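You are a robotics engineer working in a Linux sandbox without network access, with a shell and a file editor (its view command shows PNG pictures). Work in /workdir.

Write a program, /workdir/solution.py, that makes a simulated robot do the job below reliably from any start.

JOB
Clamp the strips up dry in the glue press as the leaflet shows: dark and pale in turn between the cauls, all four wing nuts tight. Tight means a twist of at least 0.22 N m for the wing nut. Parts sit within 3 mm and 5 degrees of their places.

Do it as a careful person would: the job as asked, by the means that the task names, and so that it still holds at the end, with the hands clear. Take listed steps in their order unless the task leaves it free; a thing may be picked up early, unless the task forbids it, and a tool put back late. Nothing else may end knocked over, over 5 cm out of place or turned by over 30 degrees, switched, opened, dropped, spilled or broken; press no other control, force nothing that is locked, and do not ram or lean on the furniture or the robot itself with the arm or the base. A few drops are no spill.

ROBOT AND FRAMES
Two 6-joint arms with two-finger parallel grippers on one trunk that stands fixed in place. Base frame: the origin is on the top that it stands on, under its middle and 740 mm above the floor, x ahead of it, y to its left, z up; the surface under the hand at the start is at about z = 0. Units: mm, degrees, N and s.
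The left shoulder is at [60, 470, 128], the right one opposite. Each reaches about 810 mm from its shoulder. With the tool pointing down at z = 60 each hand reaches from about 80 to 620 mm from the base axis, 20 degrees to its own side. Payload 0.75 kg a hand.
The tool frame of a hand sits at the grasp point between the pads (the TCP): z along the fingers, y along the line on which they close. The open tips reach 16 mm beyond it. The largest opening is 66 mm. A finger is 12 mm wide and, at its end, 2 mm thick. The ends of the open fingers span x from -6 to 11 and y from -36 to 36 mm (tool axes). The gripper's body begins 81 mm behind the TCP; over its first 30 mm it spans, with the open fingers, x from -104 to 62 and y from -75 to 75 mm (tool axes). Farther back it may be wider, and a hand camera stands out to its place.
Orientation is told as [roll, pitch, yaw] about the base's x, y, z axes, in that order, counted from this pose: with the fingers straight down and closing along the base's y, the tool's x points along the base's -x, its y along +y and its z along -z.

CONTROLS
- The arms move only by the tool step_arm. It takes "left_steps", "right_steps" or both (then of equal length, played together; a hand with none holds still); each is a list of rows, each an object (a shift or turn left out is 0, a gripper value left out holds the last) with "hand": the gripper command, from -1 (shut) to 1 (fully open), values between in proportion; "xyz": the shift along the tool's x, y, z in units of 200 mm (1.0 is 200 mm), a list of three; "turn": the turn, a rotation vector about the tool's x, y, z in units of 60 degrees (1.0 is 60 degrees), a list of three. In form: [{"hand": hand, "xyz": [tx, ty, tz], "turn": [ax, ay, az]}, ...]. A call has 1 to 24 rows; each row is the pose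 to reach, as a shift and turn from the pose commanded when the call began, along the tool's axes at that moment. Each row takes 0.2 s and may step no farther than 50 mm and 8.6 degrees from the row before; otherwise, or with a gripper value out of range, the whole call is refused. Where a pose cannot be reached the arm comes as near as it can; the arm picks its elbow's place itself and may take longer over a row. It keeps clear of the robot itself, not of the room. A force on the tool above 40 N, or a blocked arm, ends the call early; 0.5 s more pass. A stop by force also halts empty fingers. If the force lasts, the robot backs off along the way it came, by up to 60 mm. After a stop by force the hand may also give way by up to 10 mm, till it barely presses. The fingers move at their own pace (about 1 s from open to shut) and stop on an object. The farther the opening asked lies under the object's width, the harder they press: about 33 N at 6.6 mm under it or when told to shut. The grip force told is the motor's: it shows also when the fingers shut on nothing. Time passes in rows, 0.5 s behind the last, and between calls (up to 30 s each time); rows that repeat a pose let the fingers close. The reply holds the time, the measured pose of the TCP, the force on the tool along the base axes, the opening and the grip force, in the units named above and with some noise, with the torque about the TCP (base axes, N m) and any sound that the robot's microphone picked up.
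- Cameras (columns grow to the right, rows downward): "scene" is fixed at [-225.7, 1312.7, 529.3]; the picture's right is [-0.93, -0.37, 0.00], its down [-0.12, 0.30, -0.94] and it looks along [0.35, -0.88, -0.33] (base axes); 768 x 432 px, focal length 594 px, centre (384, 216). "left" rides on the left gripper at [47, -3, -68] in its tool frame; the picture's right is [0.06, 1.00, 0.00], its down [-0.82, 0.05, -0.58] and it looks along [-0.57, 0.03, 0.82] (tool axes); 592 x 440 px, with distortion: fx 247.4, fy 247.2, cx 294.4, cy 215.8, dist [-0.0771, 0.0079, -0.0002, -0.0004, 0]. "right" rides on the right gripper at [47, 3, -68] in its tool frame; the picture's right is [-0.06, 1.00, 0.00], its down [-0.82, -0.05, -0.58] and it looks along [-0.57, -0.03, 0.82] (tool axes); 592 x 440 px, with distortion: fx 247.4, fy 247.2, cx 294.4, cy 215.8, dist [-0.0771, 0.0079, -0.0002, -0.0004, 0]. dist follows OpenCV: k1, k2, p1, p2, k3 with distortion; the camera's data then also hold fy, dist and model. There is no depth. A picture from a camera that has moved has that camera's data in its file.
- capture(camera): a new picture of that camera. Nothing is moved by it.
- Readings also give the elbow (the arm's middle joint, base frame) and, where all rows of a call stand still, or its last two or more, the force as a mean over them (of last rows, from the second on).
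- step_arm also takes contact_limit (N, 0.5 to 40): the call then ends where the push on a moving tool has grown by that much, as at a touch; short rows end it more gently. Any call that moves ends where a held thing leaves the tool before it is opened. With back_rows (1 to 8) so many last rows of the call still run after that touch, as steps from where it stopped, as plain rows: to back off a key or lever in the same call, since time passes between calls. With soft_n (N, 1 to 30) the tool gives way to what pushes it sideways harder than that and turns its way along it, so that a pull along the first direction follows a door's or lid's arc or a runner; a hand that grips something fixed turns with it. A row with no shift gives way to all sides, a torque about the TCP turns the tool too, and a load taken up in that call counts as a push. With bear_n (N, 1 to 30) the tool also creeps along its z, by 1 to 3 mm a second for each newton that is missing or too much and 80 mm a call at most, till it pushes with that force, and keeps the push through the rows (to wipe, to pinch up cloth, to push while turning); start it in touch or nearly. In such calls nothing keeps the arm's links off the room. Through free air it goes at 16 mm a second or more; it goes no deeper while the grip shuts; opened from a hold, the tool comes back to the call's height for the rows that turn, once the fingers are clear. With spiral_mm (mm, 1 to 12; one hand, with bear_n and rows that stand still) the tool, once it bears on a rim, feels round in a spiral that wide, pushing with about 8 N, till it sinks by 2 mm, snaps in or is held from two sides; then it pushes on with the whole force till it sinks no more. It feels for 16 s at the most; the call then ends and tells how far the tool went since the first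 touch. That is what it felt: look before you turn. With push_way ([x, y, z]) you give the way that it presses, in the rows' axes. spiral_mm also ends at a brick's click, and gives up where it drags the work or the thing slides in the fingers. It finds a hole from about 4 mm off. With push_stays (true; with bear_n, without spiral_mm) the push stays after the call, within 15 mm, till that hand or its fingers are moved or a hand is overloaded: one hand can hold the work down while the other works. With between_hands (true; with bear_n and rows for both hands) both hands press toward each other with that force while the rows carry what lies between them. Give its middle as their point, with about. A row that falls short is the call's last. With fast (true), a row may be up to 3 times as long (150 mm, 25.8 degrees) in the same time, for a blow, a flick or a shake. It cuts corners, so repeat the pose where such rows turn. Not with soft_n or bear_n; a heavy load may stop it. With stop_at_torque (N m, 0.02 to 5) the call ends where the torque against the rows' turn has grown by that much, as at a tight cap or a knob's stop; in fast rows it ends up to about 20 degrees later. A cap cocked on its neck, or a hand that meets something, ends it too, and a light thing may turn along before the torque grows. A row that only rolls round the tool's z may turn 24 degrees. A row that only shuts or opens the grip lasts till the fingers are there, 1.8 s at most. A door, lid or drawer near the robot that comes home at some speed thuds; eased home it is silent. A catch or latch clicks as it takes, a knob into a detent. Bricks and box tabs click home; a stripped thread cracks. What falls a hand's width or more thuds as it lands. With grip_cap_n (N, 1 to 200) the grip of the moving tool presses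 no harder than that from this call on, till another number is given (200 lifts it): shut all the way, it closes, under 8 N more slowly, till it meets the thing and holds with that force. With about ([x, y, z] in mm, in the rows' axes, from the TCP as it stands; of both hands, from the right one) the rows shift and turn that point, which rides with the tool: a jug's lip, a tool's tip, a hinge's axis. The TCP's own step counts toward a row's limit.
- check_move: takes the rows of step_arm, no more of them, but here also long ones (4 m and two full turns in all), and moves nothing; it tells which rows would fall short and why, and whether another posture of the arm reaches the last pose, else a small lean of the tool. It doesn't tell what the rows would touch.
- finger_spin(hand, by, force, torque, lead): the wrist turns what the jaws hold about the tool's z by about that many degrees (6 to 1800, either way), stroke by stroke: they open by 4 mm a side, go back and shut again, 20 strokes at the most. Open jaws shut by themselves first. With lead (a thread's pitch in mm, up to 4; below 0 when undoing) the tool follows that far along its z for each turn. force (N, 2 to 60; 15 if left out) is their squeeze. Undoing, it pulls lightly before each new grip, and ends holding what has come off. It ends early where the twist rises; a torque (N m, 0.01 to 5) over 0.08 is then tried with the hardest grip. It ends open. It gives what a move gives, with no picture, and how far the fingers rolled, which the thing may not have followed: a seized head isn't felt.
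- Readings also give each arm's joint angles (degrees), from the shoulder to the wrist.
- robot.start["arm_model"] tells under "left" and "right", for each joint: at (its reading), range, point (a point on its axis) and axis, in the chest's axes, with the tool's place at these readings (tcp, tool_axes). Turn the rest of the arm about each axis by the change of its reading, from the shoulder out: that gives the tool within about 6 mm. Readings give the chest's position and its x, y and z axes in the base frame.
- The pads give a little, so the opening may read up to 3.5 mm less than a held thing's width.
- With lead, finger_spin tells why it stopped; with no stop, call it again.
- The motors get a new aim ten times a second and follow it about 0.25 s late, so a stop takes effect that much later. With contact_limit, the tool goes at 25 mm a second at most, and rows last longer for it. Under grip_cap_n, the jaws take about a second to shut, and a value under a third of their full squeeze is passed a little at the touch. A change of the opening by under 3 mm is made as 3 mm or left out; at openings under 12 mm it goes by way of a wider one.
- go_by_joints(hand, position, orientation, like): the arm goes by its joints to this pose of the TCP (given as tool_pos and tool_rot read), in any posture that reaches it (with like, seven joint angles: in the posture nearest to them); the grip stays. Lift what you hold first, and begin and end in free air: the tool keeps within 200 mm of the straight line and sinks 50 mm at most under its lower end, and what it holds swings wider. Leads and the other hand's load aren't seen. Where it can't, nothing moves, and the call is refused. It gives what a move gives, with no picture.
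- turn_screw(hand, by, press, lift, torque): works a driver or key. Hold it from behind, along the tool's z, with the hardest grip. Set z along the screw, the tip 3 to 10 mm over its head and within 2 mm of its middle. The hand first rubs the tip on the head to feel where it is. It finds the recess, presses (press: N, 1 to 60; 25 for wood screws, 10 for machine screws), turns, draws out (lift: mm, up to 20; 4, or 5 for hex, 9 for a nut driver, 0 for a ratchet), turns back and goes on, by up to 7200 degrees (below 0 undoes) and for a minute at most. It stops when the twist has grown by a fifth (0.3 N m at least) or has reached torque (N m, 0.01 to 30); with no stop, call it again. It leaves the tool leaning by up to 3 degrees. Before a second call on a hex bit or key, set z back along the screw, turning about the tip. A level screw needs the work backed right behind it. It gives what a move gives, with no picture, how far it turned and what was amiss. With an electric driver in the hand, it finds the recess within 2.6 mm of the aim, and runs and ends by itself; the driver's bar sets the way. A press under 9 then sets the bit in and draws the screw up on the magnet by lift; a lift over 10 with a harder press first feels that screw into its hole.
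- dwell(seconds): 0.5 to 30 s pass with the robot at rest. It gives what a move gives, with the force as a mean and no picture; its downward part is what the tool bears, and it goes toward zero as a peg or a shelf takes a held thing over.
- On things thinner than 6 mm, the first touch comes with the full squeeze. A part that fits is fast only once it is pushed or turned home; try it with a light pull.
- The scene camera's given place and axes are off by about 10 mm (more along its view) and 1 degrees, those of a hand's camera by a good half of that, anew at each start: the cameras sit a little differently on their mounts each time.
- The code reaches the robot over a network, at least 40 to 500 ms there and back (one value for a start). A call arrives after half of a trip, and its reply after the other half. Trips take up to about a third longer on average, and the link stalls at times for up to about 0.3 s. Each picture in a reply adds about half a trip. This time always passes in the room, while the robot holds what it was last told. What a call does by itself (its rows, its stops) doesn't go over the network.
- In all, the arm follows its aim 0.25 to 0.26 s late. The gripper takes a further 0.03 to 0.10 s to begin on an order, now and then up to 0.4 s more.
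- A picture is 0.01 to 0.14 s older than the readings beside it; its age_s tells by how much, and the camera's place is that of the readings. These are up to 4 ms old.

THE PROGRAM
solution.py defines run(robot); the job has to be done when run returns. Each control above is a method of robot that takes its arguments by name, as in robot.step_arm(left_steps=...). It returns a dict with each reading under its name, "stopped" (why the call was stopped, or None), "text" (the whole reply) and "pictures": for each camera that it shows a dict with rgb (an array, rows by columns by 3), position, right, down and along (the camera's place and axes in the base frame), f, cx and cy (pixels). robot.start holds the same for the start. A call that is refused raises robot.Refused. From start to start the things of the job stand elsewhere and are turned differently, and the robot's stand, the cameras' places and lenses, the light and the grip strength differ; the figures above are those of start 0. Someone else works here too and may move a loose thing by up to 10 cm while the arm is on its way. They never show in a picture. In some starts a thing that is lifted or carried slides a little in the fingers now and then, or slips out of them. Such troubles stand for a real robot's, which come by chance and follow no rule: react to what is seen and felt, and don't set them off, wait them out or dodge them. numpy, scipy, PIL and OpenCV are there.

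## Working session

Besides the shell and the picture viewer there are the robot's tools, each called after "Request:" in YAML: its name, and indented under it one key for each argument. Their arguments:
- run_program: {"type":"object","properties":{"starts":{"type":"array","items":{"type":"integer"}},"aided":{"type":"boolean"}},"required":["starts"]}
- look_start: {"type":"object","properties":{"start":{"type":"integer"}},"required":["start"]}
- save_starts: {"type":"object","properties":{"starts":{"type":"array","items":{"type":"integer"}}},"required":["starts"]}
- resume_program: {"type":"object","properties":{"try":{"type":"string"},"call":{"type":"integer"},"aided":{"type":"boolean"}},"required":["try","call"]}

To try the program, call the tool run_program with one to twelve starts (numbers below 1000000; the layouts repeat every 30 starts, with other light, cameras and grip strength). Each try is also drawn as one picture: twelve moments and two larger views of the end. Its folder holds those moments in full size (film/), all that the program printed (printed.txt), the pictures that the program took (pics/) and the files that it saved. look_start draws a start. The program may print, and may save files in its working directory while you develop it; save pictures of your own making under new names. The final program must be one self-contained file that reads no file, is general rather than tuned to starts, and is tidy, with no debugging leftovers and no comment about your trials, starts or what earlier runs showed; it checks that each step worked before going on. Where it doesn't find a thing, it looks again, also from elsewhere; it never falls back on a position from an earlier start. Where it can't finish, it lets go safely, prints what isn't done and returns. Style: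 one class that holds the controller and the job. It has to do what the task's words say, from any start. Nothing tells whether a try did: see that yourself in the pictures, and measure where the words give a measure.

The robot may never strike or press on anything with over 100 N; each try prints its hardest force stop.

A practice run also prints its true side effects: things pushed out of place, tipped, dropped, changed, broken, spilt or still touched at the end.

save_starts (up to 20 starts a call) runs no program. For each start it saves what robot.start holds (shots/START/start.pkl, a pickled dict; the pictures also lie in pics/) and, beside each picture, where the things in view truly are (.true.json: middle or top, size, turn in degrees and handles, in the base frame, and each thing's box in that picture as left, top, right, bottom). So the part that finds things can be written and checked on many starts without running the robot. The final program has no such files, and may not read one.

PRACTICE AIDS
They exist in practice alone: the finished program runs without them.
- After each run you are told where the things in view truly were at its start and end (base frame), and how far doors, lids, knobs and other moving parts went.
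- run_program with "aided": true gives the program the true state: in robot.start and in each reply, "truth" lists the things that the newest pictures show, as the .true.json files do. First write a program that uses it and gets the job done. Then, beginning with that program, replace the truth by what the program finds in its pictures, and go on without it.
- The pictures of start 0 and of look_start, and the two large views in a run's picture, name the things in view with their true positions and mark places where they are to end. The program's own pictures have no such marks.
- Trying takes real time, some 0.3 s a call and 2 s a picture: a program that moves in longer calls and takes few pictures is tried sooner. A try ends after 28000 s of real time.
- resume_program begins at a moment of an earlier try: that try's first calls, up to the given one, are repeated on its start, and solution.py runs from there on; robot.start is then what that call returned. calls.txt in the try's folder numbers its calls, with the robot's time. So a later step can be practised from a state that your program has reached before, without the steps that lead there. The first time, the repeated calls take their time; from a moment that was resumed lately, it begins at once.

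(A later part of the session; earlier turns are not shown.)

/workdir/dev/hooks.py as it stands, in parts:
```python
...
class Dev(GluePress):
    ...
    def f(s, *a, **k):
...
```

```bash
cd /workdir; grep -v -e settle runs/062_start40/log.txt | sed -n '/stage 7/,$p' | cut -c1-200 | head -24; echo ======; grep -v -e settle runs/062_start47/log.txt | sed -n '/stage 3/,$p' | cut -c1-200 | head -50; cat dev/sheet.py; ls runs/062_start40/ov | sed -n 72,90p | tr '\n' ' '; ls runs/062_start47/ov | tail -30 | tr '\n' ' '
```

```text
== stage 7 persist ['stack', 'dark strip', 60.0] call 243 wall 477 cpu 97
   [243] plan dark strip: left cost 1.3 gap 4.8 fall 4 open 55 | at [302. 368.  17.] lean 0 q6 22 str 275 -> at [295.  -2.  77.] lean 0 q6 -26 str 548 (0.4s)
   [247] see dark strip: ok 0.86 n222 twist [ 0.91  0.08  0.07 -0.01 -0.3  -0.09]
   [249] see dark strip: ok 0.85 n236 twist [-0.03 -0.17  0.25 -0.03 -0.   -0.02]
   [253] grip 43.2 force 28.0
   [255] see dark strip held: ok 0.65*/0.64/0.65 n243 twist [ 0.13  0.07  0.09  0.27 -0.01 -0.01]
>> DROP 256 dark strip at [339.  56. 185.] from [298. 369.   5.]
Trying again, as the left arm was stopped.
   [259] recover
   [262] find_again dark strip [309.73  17.76 191.12]
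   [268] identify pale strip 0.77 n466 [296.12   3.41  54.85] lean 3 roll -0 [164. 141. 105.]
   [300] identify pale strip 0.77 n404 [295.66   3.56  56.1 ] lean 0 roll 0 [164. 141. 106.]
   [300] identify green caul 0.86 n377 [ 306.57 -178.7     7.02] lean 0 roll 0 [112. 144. 125.]
   [300] identify pale strip 0.84 n240 [ 336.75 -341.09    4.92] lean 8 roll 0 [193. 166. 125.]
   [300] identify pale strip 0.86 n319 [ 508.48 -458.46    4.93] lean 1 roll 0 [150. 120.  81.]
   [300] identify dark strip 0.85 n375 [316.76 483.49   4.08] lean 3 roll -0 [97.5 77.  65. ]
   [300] identify green caul 0.86 n377 [ 306.46 -178.74    7.06] lean 0 roll -0 [112. 144. 125.]
   [333] identify pale strip 0.78 n392 [296.34   3.86  55.63] lean 2 roll 0 [182. 155. 120.]
   [333] identify pale strip 0.81 n337 [ 506.3  -457.09    8.41] lean 1 roll -1 [148. 119.  80.]
   [333] identify green caul 0.87 n355 [ 306.53 -178.59    6.5 ] lean 1 roll 0 [101.  132.5 113. ]
   [333] identify pale strip 0.86 n303 [ 336.78 -341.3     4.34] lean 1 roll -0 [180. 156. 116.]
   [333] identify pale strip 0.86 n330 [ 507.89 -457.83    6.2 ] lean 1 roll 0 [147. 119.  80.]
   [333] identify dark strip 0.85 n420 [317.06 483.26   5.15] lean 2 roll 0 [94. 72. 57.]
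   [333] identify green caul 0.78 n341 [ 306.63 -178.86    6.98] lean 1 roll -0 [101.  132.5 113. ]
======
== stage 3 persist ['set_pin', (0, -88)] call 133 wall 209 cpu 40
   [133] plan guide pin: right cost 0.1 gap 30.0 fall 0.0 open 26 | at [ 497. -187.   97.] lean 0 q6 5 str 548 -> at [ 293. -136.  100.] lean 0 q6 42 str 442 (0.8s)
   [136] see guide pin: ok 0.81 n43 twist [ 0.5  -0.4  -1.17 -0.16 -0.    0.04]
   [138] see guide pin: ok 0.82 n57 twist [ 0.27  0.15 -0.9  -0.07  0.26  0.03]
   [143] grip 8.6 force 29.7
   [145] see guide pin held: ok 0.75*/0.78/0.41 n76 twist [ 0.6   0.97 -0.79 -0.24  0.93  0.  ]
>> DROP 146 guide pin at [ 392. -156.  131.] from [ 494. -189.   52.]
Trying again, as the right arm was stopped.
   [149] recover
   [152] find_again guide pin [ 340.42 -156.88  145.84]
   [158] identify guide pin 0.50 n165 [423.41 -78.06  29.08] lean 88 roll -57 [166. 129.  91.]
   [158] identify guide pin 0.50 n154 [423.36 -58.93  29.52] lean 87 roll -57 [62. 52. 44.]
   [158] identify guide pin 0.56 n135 [419.75 -41.9   36.91] lean 87 roll -57 [56. 47. 40.]
   [158] identify guide pin 0.57 n136 [422.8  -26.85  30.34] lean 80 roll -56 [56. 47. 40.]
   [158] identify guide pin 0.55 n179 [421.45 -94.28  33.27] lean 87 roll -57 [160. 126.  90.]
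   [158] identify None 0.66 n31 [415.14 -70.9   44.47] lean 36 roll -34 [241.  196.  141.5]
   [158] identify guide pin 0.57 n71 [396.29 -96.25  67.72] lean 23 roll -22 [218.5 163.5 119.5]
   [170] identify guide pin 0.55 n232 [428.47 -95.41  26.77] lean 78 roll -56 [142. 111.  79.]
found guide pin 170 moved [  88.06   61.47 -119.07] lean 78 placed False
   [170] plan guide pin: right cost 4.0 gap 8.4 fall 0.0 open 26 | at [ 424. -136.   40.] lean 38 q6 90 str 415 -> at [ 287. -141.  100.] lean 40 q6 -65 str 308 (0.2s)
   [173] see guide pin: ok 0.55 n114 twist [-0.24 -5.82 -0.05 -0.36  0.03  1.35]
   [173] plan guide pin: right cost 3.9 gap 8.2 fall 0.0 open 26 | at [ 425. -142.   40.] lean 38 q6 89 str 415 -> at [ 287. -141.  100.] lean 40 q6 -65 str 309 (0.2s)
   [175] see guide pin: ok 0.55 n111 twist [-0.04 -0.27  0.02 -0.29  0.02  0.18]
   [177] see guide pin: ok 0.55 n128 twist [ 0.04 -0.5  -0.15 -0.13 -0.   -0.18]
   [181] grip 0.0 force 23.7
Trying again, as the fingers missed the guide pin.
   [182] recover
   [184] find_again guide pin [ 428.23 -101.89   26.64]
   [190] identify guide pin 0.50 n277 [428.3  -98.36  14.12] lean 83 roll -57 [146. 116.  85.]
   [190] identify guide pin 0.67 n240 [430.68 -95.06   3.7 ] lean 89 roll -57 [178. 142. 102.]
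   [190] identify guide pin 0.47 n243 [ 429.91 -106.19    5.14] lean 82 roll -57 [172. 138.  99.]
   [190] identify guide pin 0.55 n276 [ 426.58 -120.24   14.77] lean 86 roll -57 [135. 107.  78.]
   [190] identify guide pin 0.54 n282 [ 425.3  -134.56   15.42] lean 88 roll -57 [124.  96.  70.]
   [190] identify guide pin 0.48 n251 [ 424.14 -147.07   15.34] lean 89 roll -57 [104.  83.  61.]
   [190] identify guide pin 0.68 n239 [430.58 -95.09   4.1 ] lean 89 roll -57 [178. 143. 102.]
   [190] identify guide pin 0.49 n259 [ 427.5  -108.98   14.22] lean 84 roll -57 [141. 112.  81.]
   [190] identify guide pin 0.54 n286 [ 426.31 -123.76   15.1 ] lean 86 roll -57 [123.  94.  69.]
   [190] identify guide pin 0.52 n279 [ 424.87 -138.98   16.33] lean 88 roll -57 [74. 58. 49.]
   [194] identify guide pin 0.68 n180 [430.76 -95.24   4.91] lean 89 roll -57 [211.  171.5 120.5]
found guide pin 194 moved [  2.53   6.65 -21.73] lean 89 placed False
   [194] plan guide pin: none (0.0s)
   [194] plan guide pin: none (0.0s)
   [194] plan guide pin: none (4.3s)
Trying again, as there is no way to take a guide pin.
   [194] recover
   [196] find_again guide pin [430.76 -95.24   4.91]
   [202] identify guide pin 0.68 n252 [430.65 -95.1    3.95] lean 89 roll -57 [179. 142. 103.]
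   [202] identify guide pin 0.67 n255 [430.66 -95.05   3.95] lean 90 roll -57 [179. 142. 103.]
   [202] identify guide pin 0.50 n254 [ 429.66 -103.37    6.99] lean 80 roll -56 [169. 136.  98.]
   [202] identify guide pin 0.47 n248 [ 429.54 -118.26    5.17] lean 79 roll -56 [168. 132.  96.]
import sys,cv2,glob,numpy as np
# sheet.py run cols scale n1 n2 ...   (n: call number, or a-b)
run,cols,k=sys.argv[1],int(sys.argv[2]),float(sys.argv[3]);F=sorted(glob.glob(f'/workdir/runs/{run}*/ov/*.jpg'));S=[]
for a in sys.argv[4:]:
    lo,hi=(a.split('-')*2)[:2];S+=[f for f in F if int(lo)<=int(f[-8:-4])<=int(hi)]
I=[]
for f in S:
    im=cv2.resize(cv2.imread(f),None,fx=k/2,fy=k/2,interpolation=cv2.INTER_AREA);cv2.putText(im,f[-8:-4],(5,20),0,.6,(0,255,255),2);I.append(im)
while len(I)%cols:I.append(0*I[0])
cv2.imwrite('/workdir/v/m.png',np.vstack([np.hstack(I[i:i+cols]) for i in range(0,len(I),cols)]))
0238.jpg 0243.jpg 0247.jpg 0249.jpg 0255.jpg 0264.jpg 0266.jpg 0268.jpg 0271.jpg 0274.jpg 0276.jpg 0278.jpg 0280.jpg 0282.jpg 0284.jpg 0287.jpg 0290.jpg 0292.jpg 0294.jpg 0133.jpg 0136.jpg 0138.jpg 0145.jpg 0154.jpg 0156.jpg 0158.jpg 0160.jpg 0162.jpg 0164.jpg 0166.jpg 0168.jpg 0170.jpg 0173.jpg 0175.jpg 0177.jpg 0186.jpg 0188.jpg 0190.jpg 0192.jpg 0194.jpg 0198.jpg 0200.jpg 0202.jpg 0206.jpg 0208.jpg 0210.jpg 0214.jpg 0216.jpg 0218.jpg 
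```

```bash
cd /workdir; python3 - <<'EOF'
import cv2,numpy as np
L=[('062_start40',264),('062_start40',266),('062_start47',156),('062_start47',188),('062_start39',744),('062_start39',756)]
import glob
I=[]
for r,n in L:
    fs=sorted(glob.glob(f'/workdir/runs/{r}/ov/*.jpg'));f=min(fs,key=lambda f:abs(int(f[-8:-4])-n))
    im=cv2.resize(cv2.imread(f),None,fx=.6,fy=.6,interpolation=cv2.INTER_AREA);cv2.putText(im,r+' '+f[-8:-4],(5,20),0,.6,(0,255,255),2);I.append(im)
cv2.imwrite('/workdir/v/m.png',np.vstack([np.hstack(I[i:i+2]) for i in range(0,6,2)]))
EOF
```

```text
(no output)
```

View /workdir/v/m.png

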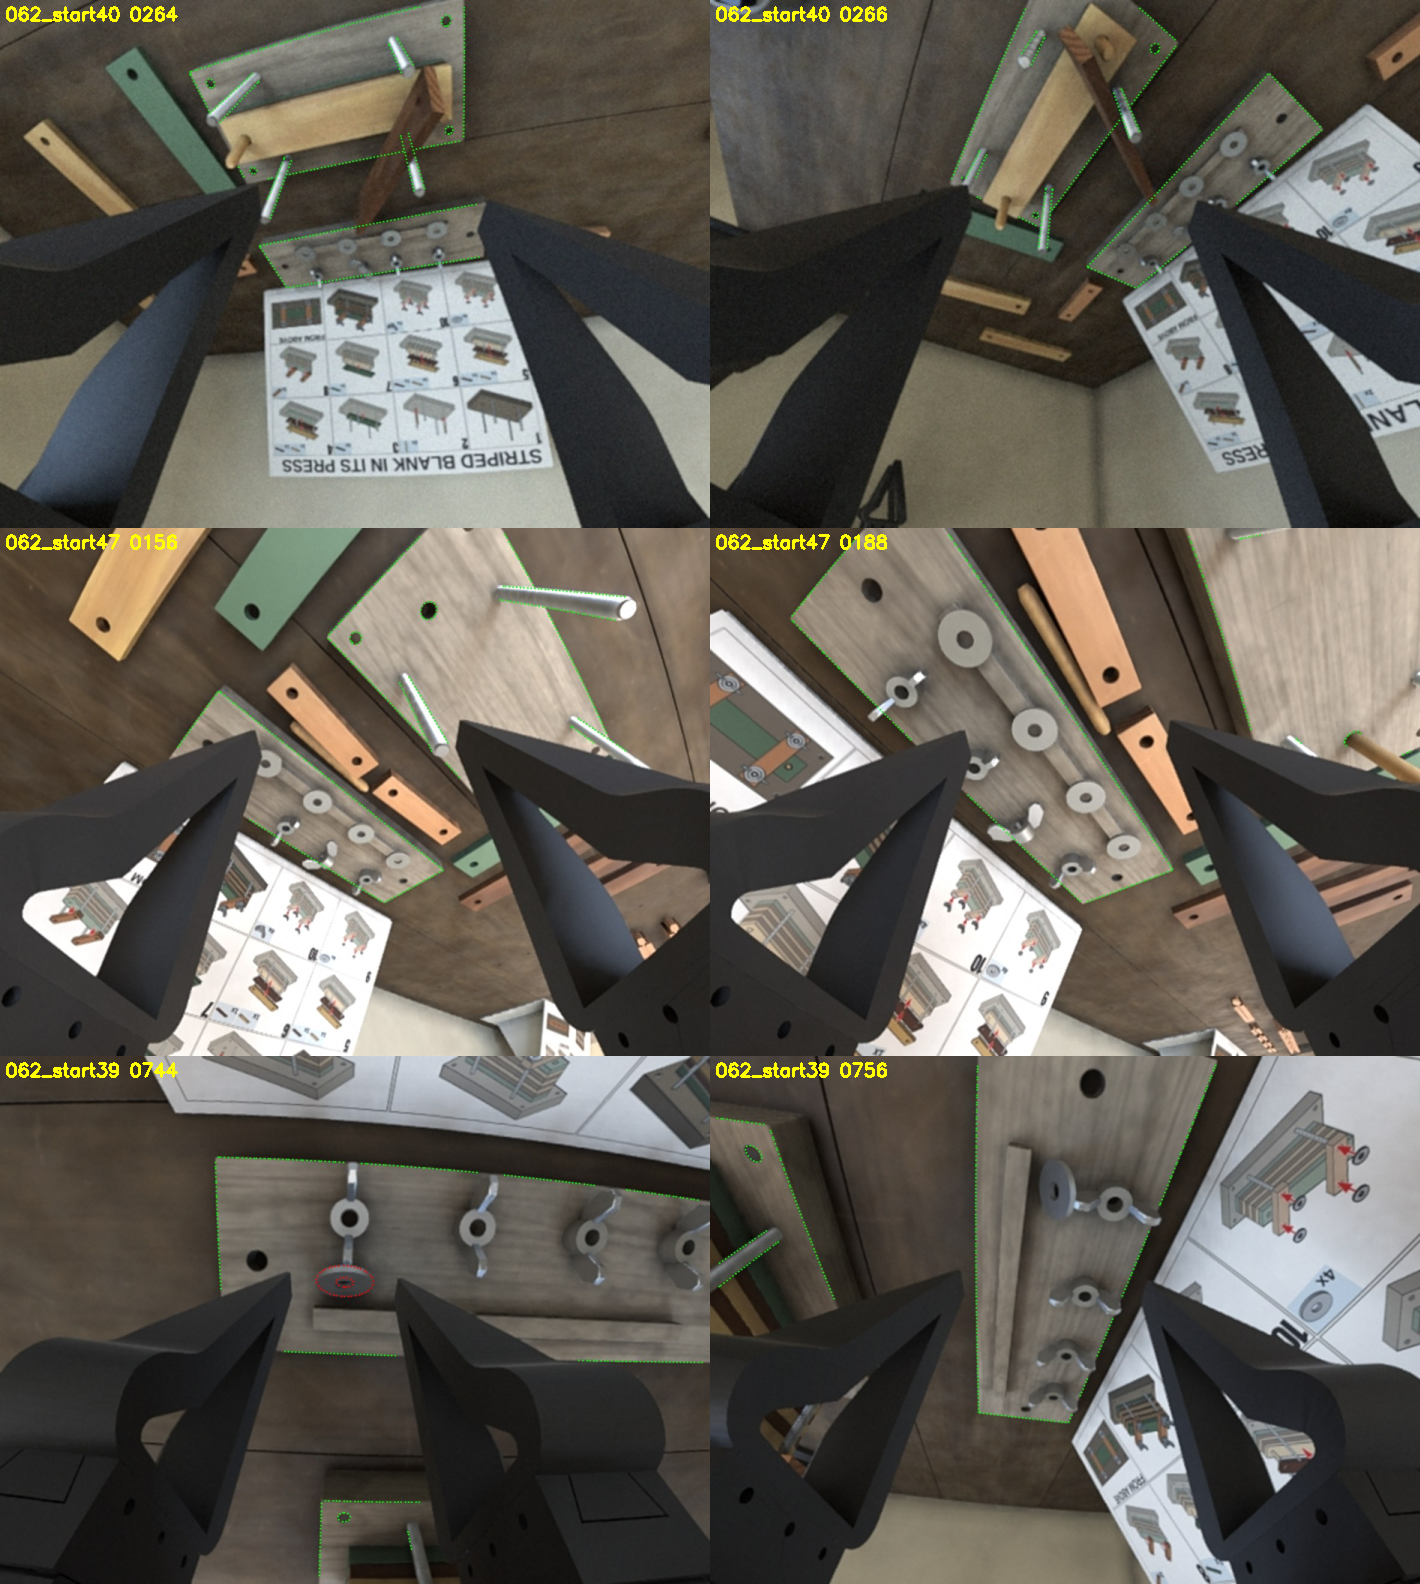

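```bash
cd /workdir; sed -n '/DROP 691/,/stage 18/p' runs/062_start45/log.txt | grep -v identify | cut -c1-220; sed -n '1,12p' runs/062_start45/log.txt | cut -c1-200; ls runs/062_start45/ov | tr '\n' ' ' | cut -c1-500
```

```text
>> DROP 691 washer at [ 194. -117.  176.] from [ 414. -149.   28.]
   [692] !! None | ['heard: thud']
Trying again, as the right arm was stopped.
   [694] recover
   [697] find_again washer [ 194.04 -117.31  165.9 ]
found washer 707 moved [ -37.9    -4.56 -163.6 ] lean 1 placed False
   [707] plan washer: right cost 4.2 gap 4.8 fall 0.0 open 38 | at [ 154. -122.   19.] lean 29 q6 106 str 325 -> at [ 193. -117.  147.] lean 30 q6 95 str 401 (3.1s)
   [710] see washer: ok 0.86 n81 twist [ 0.14  0.12  0.1   0.04 -0.18 -0.  ]
   [712] see washer: ok 0.85 n84 twist [-0.27  0.03 -0.02  0.03 -0.17 -0.  ]
   [713] settle 1 -> 0.84 (tol 1.2) [-1.5 -0.9  4.7] [-0.7 -0.2 -1.1]
   [718] settle 3 -> 1.68 (tol 0.8) [-1.3  0.5 -0.1] [-1.  -0.3 -0.2] [-0.8  0.9 -0.3] [-0.4  1.6  0.4]
   [720] grip 24.8 force 29.9
   [722] see washer held: ok 0.63/0.63/0.86* n77 twist [ -9.42  -2.49 -11.03  -2.24  41.28  -7.23]
   [724] see washer held: ok 0.84*/0.79/0.54 n76 twist [-0.2  -0.18  0.03  0.16  0.05  0.25]
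   [727] settle 2 -> 0.77 (tol 1.5) [-1.5  0.3  0.8] [-1.1  0.8 -1.1] [-0.2  0.2  1.8]
   [728] see washer held: ok 0.27/0.51*/0.52 n79 twist [-3.22  0.4   4.27  0.45 -3.22  0.47]
   [730] settle 1 -> 0.57 (tol 0.8) [-0.9  0.5  0.4] [-0.1 -0.4 -0.8]
   [732] see washer held: ok 0.39/0.54*/0.00 n68 twist [-3.65  0.59  0.9  -1.26 -0.73 -0.07]
   [732] poke False off [-3.06 -0.28 -3.44] lean 1.6
   [735] see washer held: ok 0.57/0.71*/0.56 n83 twist [-0.58 -0.03 -0.41 -2.82  0.29 -0.04]
   [736] settle 0 -> 1.46 (tol 1.5) [-0.9 -1.1  1.2]
   [737] see washer held: ok 0.64*/0.62/0.64 n82 twist [-0.01  0.06  0.03  0.12  0.03 -0.13]
   [738] settle 0 -> 0.25 (tol 0.8) [-0.1 -0.3  0.1]
   [740] see washer held: ok 0.31/0.47/0.77* n35 twist [ -8.18  -2.29 -12.27   0.4    2.41  -0.43]
   [740] poke False off [ -8.43  -1.98 -16.71] lean 2.5
   [743] see washer held: ok 0.46/0.76*/0.53 n95 twist [-1.25 -0.35 -2.77  0.44 10.5  -3.33]
   [744] settle 0 -> 1.15 (tol 1.5) [-0.3 -1.1  0.6]
   [745] see washer held: ok 0.30/0.82*/0.84 n95 twist [-0.22  0.25  1.92  0.33 -1.16  0.21]
   [747] settle 1 -> 0.61 (tol 0.8) [-1.8 -0.  -0.3] [-0.4 -0.2 -1.1]
   [749] see washer held: ok 0.16/0.83*/0.39 n79 twist [-0.73  0.47  3.    0.51 -2.73  0.61]
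   [751] see washer held: ok 0.36*/0.66/0.87 n71 twist [ 0.32  0.   -0.09 -0.09  0.03 -0.18]
   [751] poke True off [-0.75  1.21 -7.85] lean 0.1
   [755] see washer: NO 0.28 n20 twist [ 0.13 -0.68 -1.85 -0.25 -0.19  0.02]
Trying again, as the washer is not seen in its place.
   [755] recover
   [757] find_again washer [ 195.61 -117.06  129.64]
found washer 763 moved [22.82  6.37  1.47] lean 2 placed False
   [763] plan washer: none (1.3s)
   [763] plan washer: right cost 2.4 gap 4.5 fall 0.0 open 38 | at [414. -83.  40.] lean 0 q6 -73 str 536 -> at [ 192. -117.  142.] lean 0 q6 -111 str 431 (4.4s)
   [766] see washer: ok 0.86 n78 twist [-1.36 -0.12  0.12  0.04  0.07  0.  ]
   [768] see washer: ok 0.85 n93 twist [-0.1  -0.1   0.14  0.06 -0.02 -0.  ]
   [769] settle 1 -> 1.01 (tol 1.2) [-0.7 -2.5  0.6] [ 0.9 -0.3  1.1]
   [771] settle 0 -> 0.71 (tol 0.8) [0.2 0.2 1.6]
   [772] grip 25.8 force 30.1
   [774] see washer held: ok 0.79*/0.80/0.80 n99 twist [-0.16  0.35  0.1   0.5  -0.43 -0.  ]
   [776] see washer held: ok 0.84*/0.84/0.84 n98 twist [ 0.01  0.05 -0.04 -0.25  0.08 -0.  ]
   [777] settle 0 -> 0.86 (tol 1.5) [-0.6 -0.1  1.3]
   [778] see washer held: ok 0.84*/0.84/0.84 n98 twist [ 0.    0.03 -0.03 -0.11  0.04 -0.  ]
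   [782] settle 3 -> 0.71 (tol 0.8) [-0.4 -1.3  0.3] [0.6 0.7 0.1] [-1.  -0.2 -0.8] [-0.5  0.4  0.3]
   [784] see washer held: ok 0.84*/0.84/0.84 n89 twist [ 0.01  0.02 -0.03 -0.07  0.01  0.  ]
   [784] poke True off [ 0.22 -0.03 -4.92] lean 0.1
   [788] see washer: ok 0.83 n67 twist [-0.41  0.14  0.64  0.29 -1.87 -0.02]
   [788] seated washer [-42.37 -63.88 130.14] lean 1.8
== stage 18 persist ['set_washer', (42, -64)] call 788 wall 1576 cpu 360
== stage 1 persist ['survey'] call 0 wall 0 cpu 1
Trying again, as the fingers were not seen.
   [68] recover
   [138] see fingers held: ok 0.86 n147 twist [ 0.15 -0.03 -0.05 -0.07  0.    0.07]
   [138] shades [21, 27, 29, 61, 61, 63]
left wall 690 offset [ 1.25  0.86 -0.06 -2.44 -0.04 -1.08] mount [-4.89 -3.18  4.49] base [ 1.59 -2.82  2.15]
right wall 644.5 offset [ 1.77  0.26 -0.36 -6.96  2.46  0.61] mount [ 0.92 -1.68  8.65] base [-0.63  3.05 -0.83]
leaflet [array([83.13, -0.2 , -0.57])]
[('press', 239.0, -54.0, -1), ('rack', 445.0, -56.0, -1), ('green caul', 286.0, 132.0, -1), ('pale strip', 318.0, -324.0, 178), ('green caul', 280.0, -230.0, 0), ('dark strip', 368.0, 387.0, 7), ('dar
== stage 2 persist ['set_pin', (0, 88)] call 138 wall 207 cpu 43
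   [138] plan guide pin: left cost 0.8 gap 30.0 fall 0.0 open 26 | at [447.  83.  98.] lean 10 q6 0 str 536 -> at [241.  33. 101.] lean 10 q6 9 str 467 (0.8s)
   [142] see guide pin: ok 0.83 n56 twist [-0.22  0.22 -0.5   0.34  0.43  0.02]
0004.jpg 0006.jpg 0008.jpg 0010.jpg 0012.jpg 0014.jpg 0016.jpg 0018.jpg 0020.jpg 0023.jpg 0025.jpg 0027.jpg 0029.jpg 0031.jpg 0034.jpg 0036.jpg 0039.jpg 0041.jpg 0043.jpg 0045.jpg 0048.jpg 0050.jpg 0052.jpg 0054.jpg 0057.jpg 0059.jpg 0061.jpg 0063.jpg 0066.jpg 0068.jpg 0074.jpg 0076.jpg 0078.jpg 0080.jpg 0082.jpg 0084.jpg 0086.jpg 0088.jpg 0090.jpg 0093.jpg 0095.jpg 0097.jpg 0099.jpg 0101.jpg 0104.jpg 0106.jpg 0109.jpg 0111.jpg 0113.jpg 0115.jpg 0118.jpg 0120.jpg 0122.jpg 0124.jpg 0127.jpg 0129.
```

```bash
cd /workdir; python3 dev/sheet.py 062_start45 3 0.8 34 36 66 68 104 106 136 138; ls runs/062_start45/ov | sed -n 52,64p | tr '\n' ' '; grep -h "offset" runs/06[02]*/log.txt | cut -c1-130
```

```text
0120.jpg 0122.jpg 0124.jpg 0127.jpg 0129.jpg 0131.jpg 0133.jpg 0136.jpg 0138.jpg 0142.jpg 0144.jpg 0153.jpg 0155.jpg left wall 690 offset [ 0.4   0.4  -0.66 -2.1   1.14 -0.08] mount [-0.04 -2.15 -3.12] base [-1.3   0.07  0.43]
right wall 687.7473448803955 offset [-0.05 -0.14 -0.    0.83 -0.58  2.6 ] mount [ 4.47 -5.02 -2.91] base [-0.31 -0.16 -0.57]
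left wall 690 offset [ 0.87  1.02 -0.51 -2.84 -1.4  -3.84] mount [ 3.81 -6.15 -9.63] base [-2.63  0.09  1.49]
right wall 588.3763579356273 offset [-0.24 -0.33  0.04  0.35 -0.89  2.86] mount [ 13.21   3.28 -11.95] base [0.21 0.49 1.06]
left wall 690 offset [ 1.11  0.58  0.11 -2.01 -0.72 -0.72] mount [ 0.59  1.91 -4.89] base [-1.71 -0.77  1.41]
right wall 594.5 offset [-0.05  0.09  0.3  -1.55  2.27 -0.51] mount [-5.77 -1.85 -0.73] base [0.16 0.64 1.38]
left wall 690 offset [-0.32  0.25  0.08  0.51  1.13  2.18] mount [ 1.97  2.15 -2.84] base [1.65 0.93 2.72]
right wall 593.7938962117651 offset [-0.02  0.4  -0.39  0.22  0.24  0.03] mount [ 7.01 -0.96 -8.92] base [-2.36 -1.39  0.83]
left wall 690 offset [ 0.42  0.27 -0.07 -1.48 -0.87 -0.33] mount [ 2.55  3.74 -0.21] base [ 0.27 -0.44  1.4 ]
right wall 639.5 offset [ 0.43  0.31 -0.02 -1.56 -0.97 -4.46] mount [-7.11 -1.72  5.93] base [-0.1   0.53  0.42]
left wall 690 offset [ 1.07  0.7  -0.52 -0.9  -2.7   4.57] mount [-8.25 -1.99  9.36] base [-0.45  2.18  2.42]
right wall 690.9443828080113 offset [-1.43  0.01 -0.89  1.81  1.11 -1.8 ] mount [-7.05 -1.17  8.41] base [-2.45 -0.64 -0.21]
left wall 690 offset [-0.49  0.4  -0.36  1.48  0.12  0.59] mount [ 3.32 -3.89  0.09] base [-0.22  1.95  1.68]
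right wall 639.5 offset [-0.3  -0.27  0.34  0.71 -0.68 -1.67] mount [-6.81 -2.38  3.52] base [-0.19 -1.74  1.8 ]
left wall 690 offset [ 0.61  0.05 -0.2  -1.71  1.2   0.93] mount [ 8.87  3.92 -9.38] base [ 4.04 -0.99  2.07]
right wall 592.0 offset [ 0.55  0.63  0.18 -2.07 -0.29  0.12] mount [-2.52  2.92  1.79] base [-0.99  0.5   0.57]
left wall 690 offset [-0.4   0.27  0.04 -0.57  0.22 -0.47] mount [-6.64 -3.65  4.9 ] base [-0.22  0.1   2.26]
right wall 587.0 offset [ 0.71  0.13  0.18 -0.78 -2.41  1.59] mount [ 1.76  3.33 -5.11] base [-0.95 -0.11  0.41]
left wall 690 offset [ 0.18  0.71 -0.76 -0.74  0.63  2.99] mount [ 1.91 -2.61 -2.79] base [-1.    0.71  1.13]
right wall 589.5 offset [-0.35  0.15  0.12  0.8  -0.19  2.11] mount [ 1.43 -0.84 -0.3 ] base [-0.88 -0.48  1.64]
left wall 690 offset [ 1.25  0.86 -0.06 -2.44 -0.04 -1.08] mount [-4.89 -3.18  4.49] base [ 1.59 -2.82  2.15]
right wall 644.5 offset [ 1.77  0.26 -0.36 -6.96  2.46  0.61] mount [ 0.92 -1.68  8.65] base [-0.63  3.05 -0.83]
left wall 690 offset [-0.13  0.59  0.13  2.05 -0.82  2.89] mount [0.86 5.39 7.97] base [-0.45  3.63  1.72]
right wall 642.0 offset [-1.96  0.13  0.22  4.52  1.72 -3.32] mount [ 8.49  2.68 -9.52] base [ 0.36 -3.81 -0.63]
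left wall 690 offset [ 1.29  0.39 -0.29 -4.07  0.3   1.6 ] mount [-1.31  3.98 -0.58] base [-2.53 -0.56 -0.33]
right wall 637.0 offset [-0.99  0.16 -0.01  2.79  1.53 -1.68] mount [ 0.1  -2.11 -4.9 ] base [ 0.26 -0.29  0.01]
left wall 712.5736023483755 offset [-0.93  0.   -0.38  2.53 -0.24 -2.42] mount [3.19 5.47 1.28] base [0.97 0.63 1.58]
right wall 592.0 offset [ 0.99 -0.3   0.09 -2.9  -2.02 -2.05] mount [  2.    -2.99 -10.15] base [-2.33 -0.3   0.82]
```

View /workdir/v/m.png

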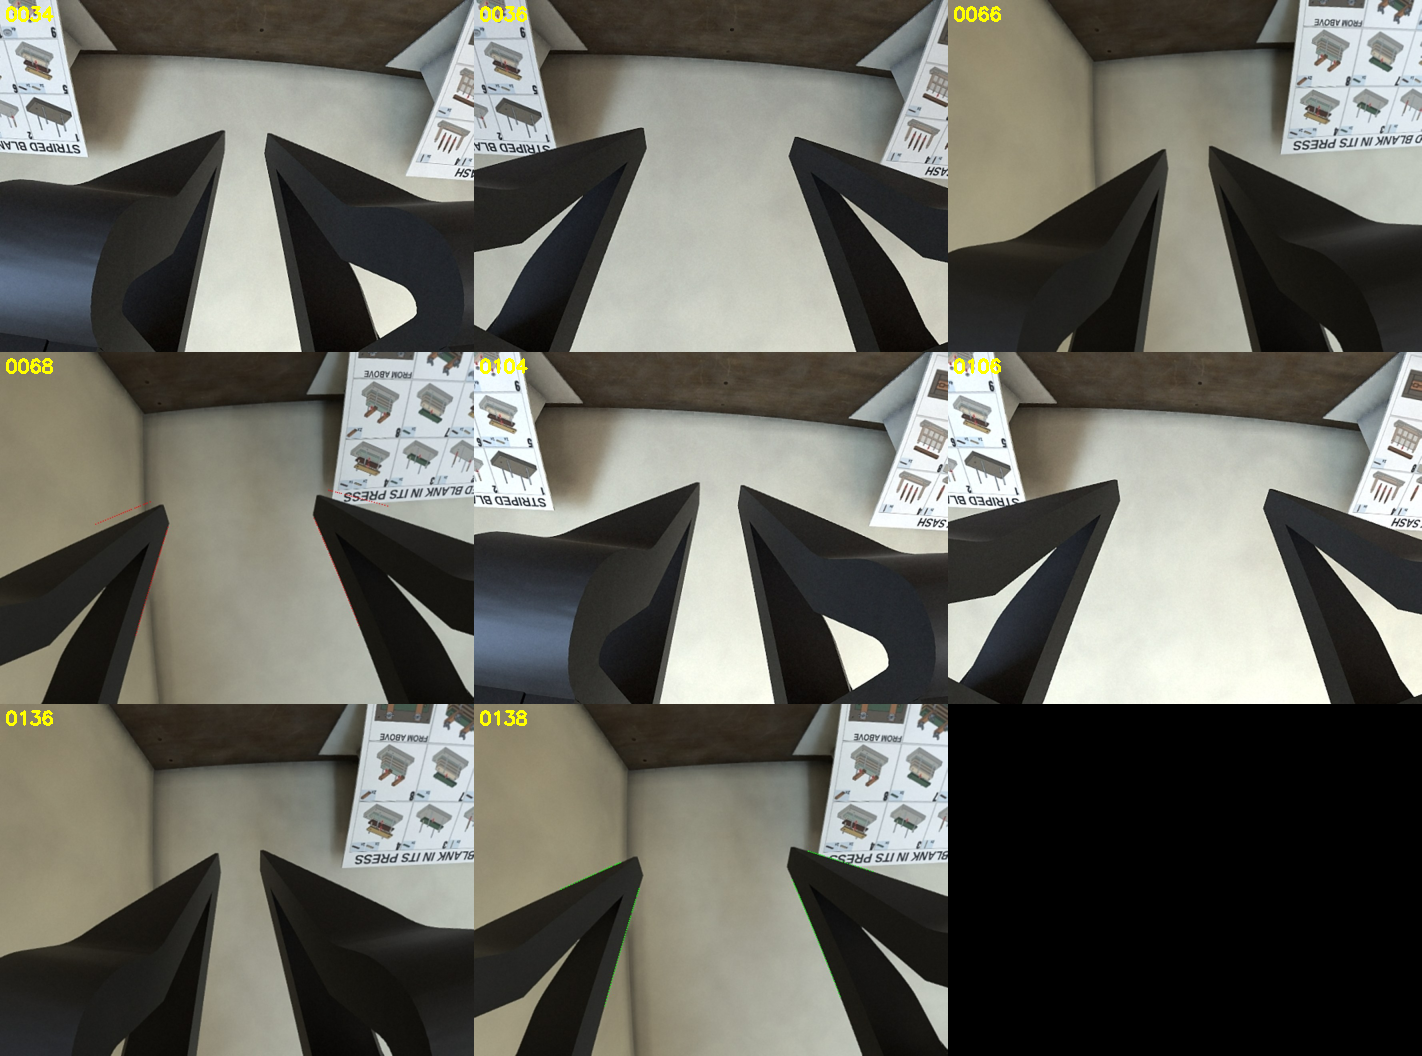

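```bash
cd /workdir; ls runs/062_start40/pics | sed -n 145,156p; cat runs/062_start40/pics/$(ls runs/062_start40/pics | grep json | sed -n 76p); ls runs/062_start40/*.pkl runs/062_start47/*.pkl; ls runs/062_start45/*.pkl | tail -12; ls runs/062_start39/*.pkl | tail -12; grep -c capture runs/062_start40/calls.txt; grep capture runs/062_start40/calls.txt | awk '{print NR, $1}' | sed -n 75,82p
```

```text
270_right.json
270_right.png
274_right.json
274_right.png
278_right.json
278_right.png
284_right.json
284_right.png
288_left.json
288_left.png
290_left.json
290_left.png
{"position": [243.5, -11.0, 256.6], "right": [0.0446, 0.9987, -0.0227], "down": [0.7484, -0.0183, 0.663], "along": [0.6617, -0.0467, -0.7483], "f": 247.4, "cx": 294.4, "cy": 215.8, "fy": 247.2, "dist": [-0.0771, 0.0079, -0.0002, -0.0004, 0], "model": "radial", "age_s": 0.037}runs/062_start40/state_01_66.pkl
runs/062_start40/state_02_101.pkl
runs/062_start40/state_02_126.pkl
runs/062_start40/state_03_137.pkl
runs/062_start40/state_03_153.pkl
runs/062_start40/state_04_187.pkl
runs/062_start40/state_05_212.pkl
runs/062_start40/state_06_243.pkl
runs/062_start40/state_06_259.pkl
runs/062_start40/state_06_333.pkl
runs/062_start40/state_06_406.pkl
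runs/062_start40/state_06_479.pkl
runs/062_start40/state_06_551.pkl
runs/062_start47/state_01_67.pkl
runs/062_start47/state_01_94.pkl
runs/062_start47/state_02_133.pkl
runs/062_start47/state_02_149.pkl
runs/062_start47/state_02_182.pkl
runs/062_start47/state_02_194.pkl
runs/062_start47/state_02_202.pkl
runs/062_start47/state_02_210.pkl
runs/062_start45/state_14_580.pkl
runs/062_start45/state_14_604.pkl
runs/062_start45/state_15_613.pkl
runs/062_start45/state_15_632.pkl
runs/062_start45/state_16_674.pkl
runs/062_start45/state_16_694.pkl
runs/062_start45/state_16_755.pkl
runs/062_start45/state_17_788.pkl
runs/062_start45/state_17_797.pkl
runs/062_start45/state_17_805.pkl
runs/062_start45/state_17_813.pkl
runs/062_start45/state_17_821.pkl
runs/062_start39/state_12_582.pkl
runs/062_start39/state_13_611.pkl
runs/062_start39/state_14_621.pkl
runs/062_start39/state_14_640.pkl
runs/062_start39/state_15_690.pkl
runs/062_start39/state_16_714.pkl
runs/062_start39/state_17_1104.pkl
runs/062_start39/state_17_1286.pkl
runs/062_start39/state_17_1470.pkl
runs/062_start39/state_17_1651.pkl
runs/062_start39/state_17_740.pkl
runs/062_start39/state_17_922.pkl
231
75 249
76 255
77 264
78 266
79 268
80 271
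81 274
82 276
```

```bash
cd /workdir; ls runs/062_start40/pics | grep png | tr '\n' ' ' | cut -c600-2000; echo; ls runs/062_start39/pics | grep png | tr '\n' ' ' | cut -c1500-3000
```

```text
ht.png 162_right.png 164_right.png 166_right.png 169_right.png 172_right.png 174_right.png 182_right.png 192_right.png 194_right.png 196_right.png 201_left.png 203_left.png 209_left.png 213_left.png 215_left.png 218_left.png 224_left.png 227_left.png 229_left.png 236_left.png 240_left.png 242_left.png 245_left.png 250_left.png 255_right.png 257_right.png 266_right.png 270_right.png 274_right.png 278_right.png 284_right.png 288_left.png 290_left.png 296_left.png 306_left.png 308_left.png 310_left.png 314_left.png 317_left.png 319_left.png 321_left.png 323_left.png 325_left.png 327_left.png 331_right.png 334_right.png 336_right.png 338_right.png 340_right.png 342_right.png 344_right.png 348_left.png 351_left.png 353_left.png 355_left.png 357_left.png 359_left.png 361_left.png 366_right.png 369_right.png 371_right.png 373_right.png 375_right.png 377_right.png 379_right.png 384_right.png 386_right.png 388_right.png 392_left.png 395_left.png 397_left.png 399_left.png 401_left.png 403_left.png 405_left.png 408_right.png 412_right.png 414_right.png 416_right.png 418_right.png 420_right.png 422_right.png 426_left.png 429_left.png 431_left.png 433_left.png 435_left.png 437_left.png 439_left.png 443_right.png 446_right.png 449_right.png 451_right.png 453_right.png 455_right.png 457_right.png 462_right.png 464_right.png 466_right.png 469_left.png 472_left.png 474_left.png 477_left.png 479_

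right.png 1186_right.png 1190_left.png 1192_left.png 1196_left.png 1198_left.png 119_left.png 1200_left.png 1203_right.png 1205_right.png 1208_left.png 1210_left.png 1214_left.png 1216_left.png 1218_left.png 1221_right.png 1223_right.png 1226_left.png 1228_left.png 122_left.png 1232_left.png 1234_left.png 1236_left.png 1239_right.png 1241_right.png 1245_left.png 1247_left.png 1251_left.png 1253_left.png 1255_left.png 1258_right.png 1260_right.png 1263_left.png 1265_left.png 1269_left.png 126_left.png 1271_left.png 1273_left.png 1276_right.png 1278_right.png 1281_left.png 1283_left.png 1287_left.png 1289_left.png 128_left.png 1291_left.png 1294_right.png 1296_right.png 1299_left.png 1301_left.png 1306_left.png 1308_left.png 1310_left.png 1313_right.png 1315_right.png 1318_left.png 1320_left.png 1324_left.png 1326_left.png 1328_left.png 1331_right.png 1333_right.png 1336_left.png 1338_left.png 1342_left.png 1344_left.png 1346_left.png 1349_right.png 1351_right.png 1354_left.png 1356_left.png 135_left.png 1362_left.png 1365_left.png 1367_left.png 1370_right.png 1372_right.png 1375_left.png 1377_left.png 1381_left.png 1383_left.png 1385_left.png 1388_right.png 138_left.png 1390_right.png 1393_left.png 1395_left.png 1399_left.png 1401_left.png 1403_left.png 1406_right.png 1408_right.png 140_left.png 1411_left.png 1413_left.png 1417_left.png 1419_left.png 1421_left.png 1424_right.png 1426_right.png 1430_left.png 1432_left.png 1436_left.png 1438_left.png 1440_left.png 1443_right.png 
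```

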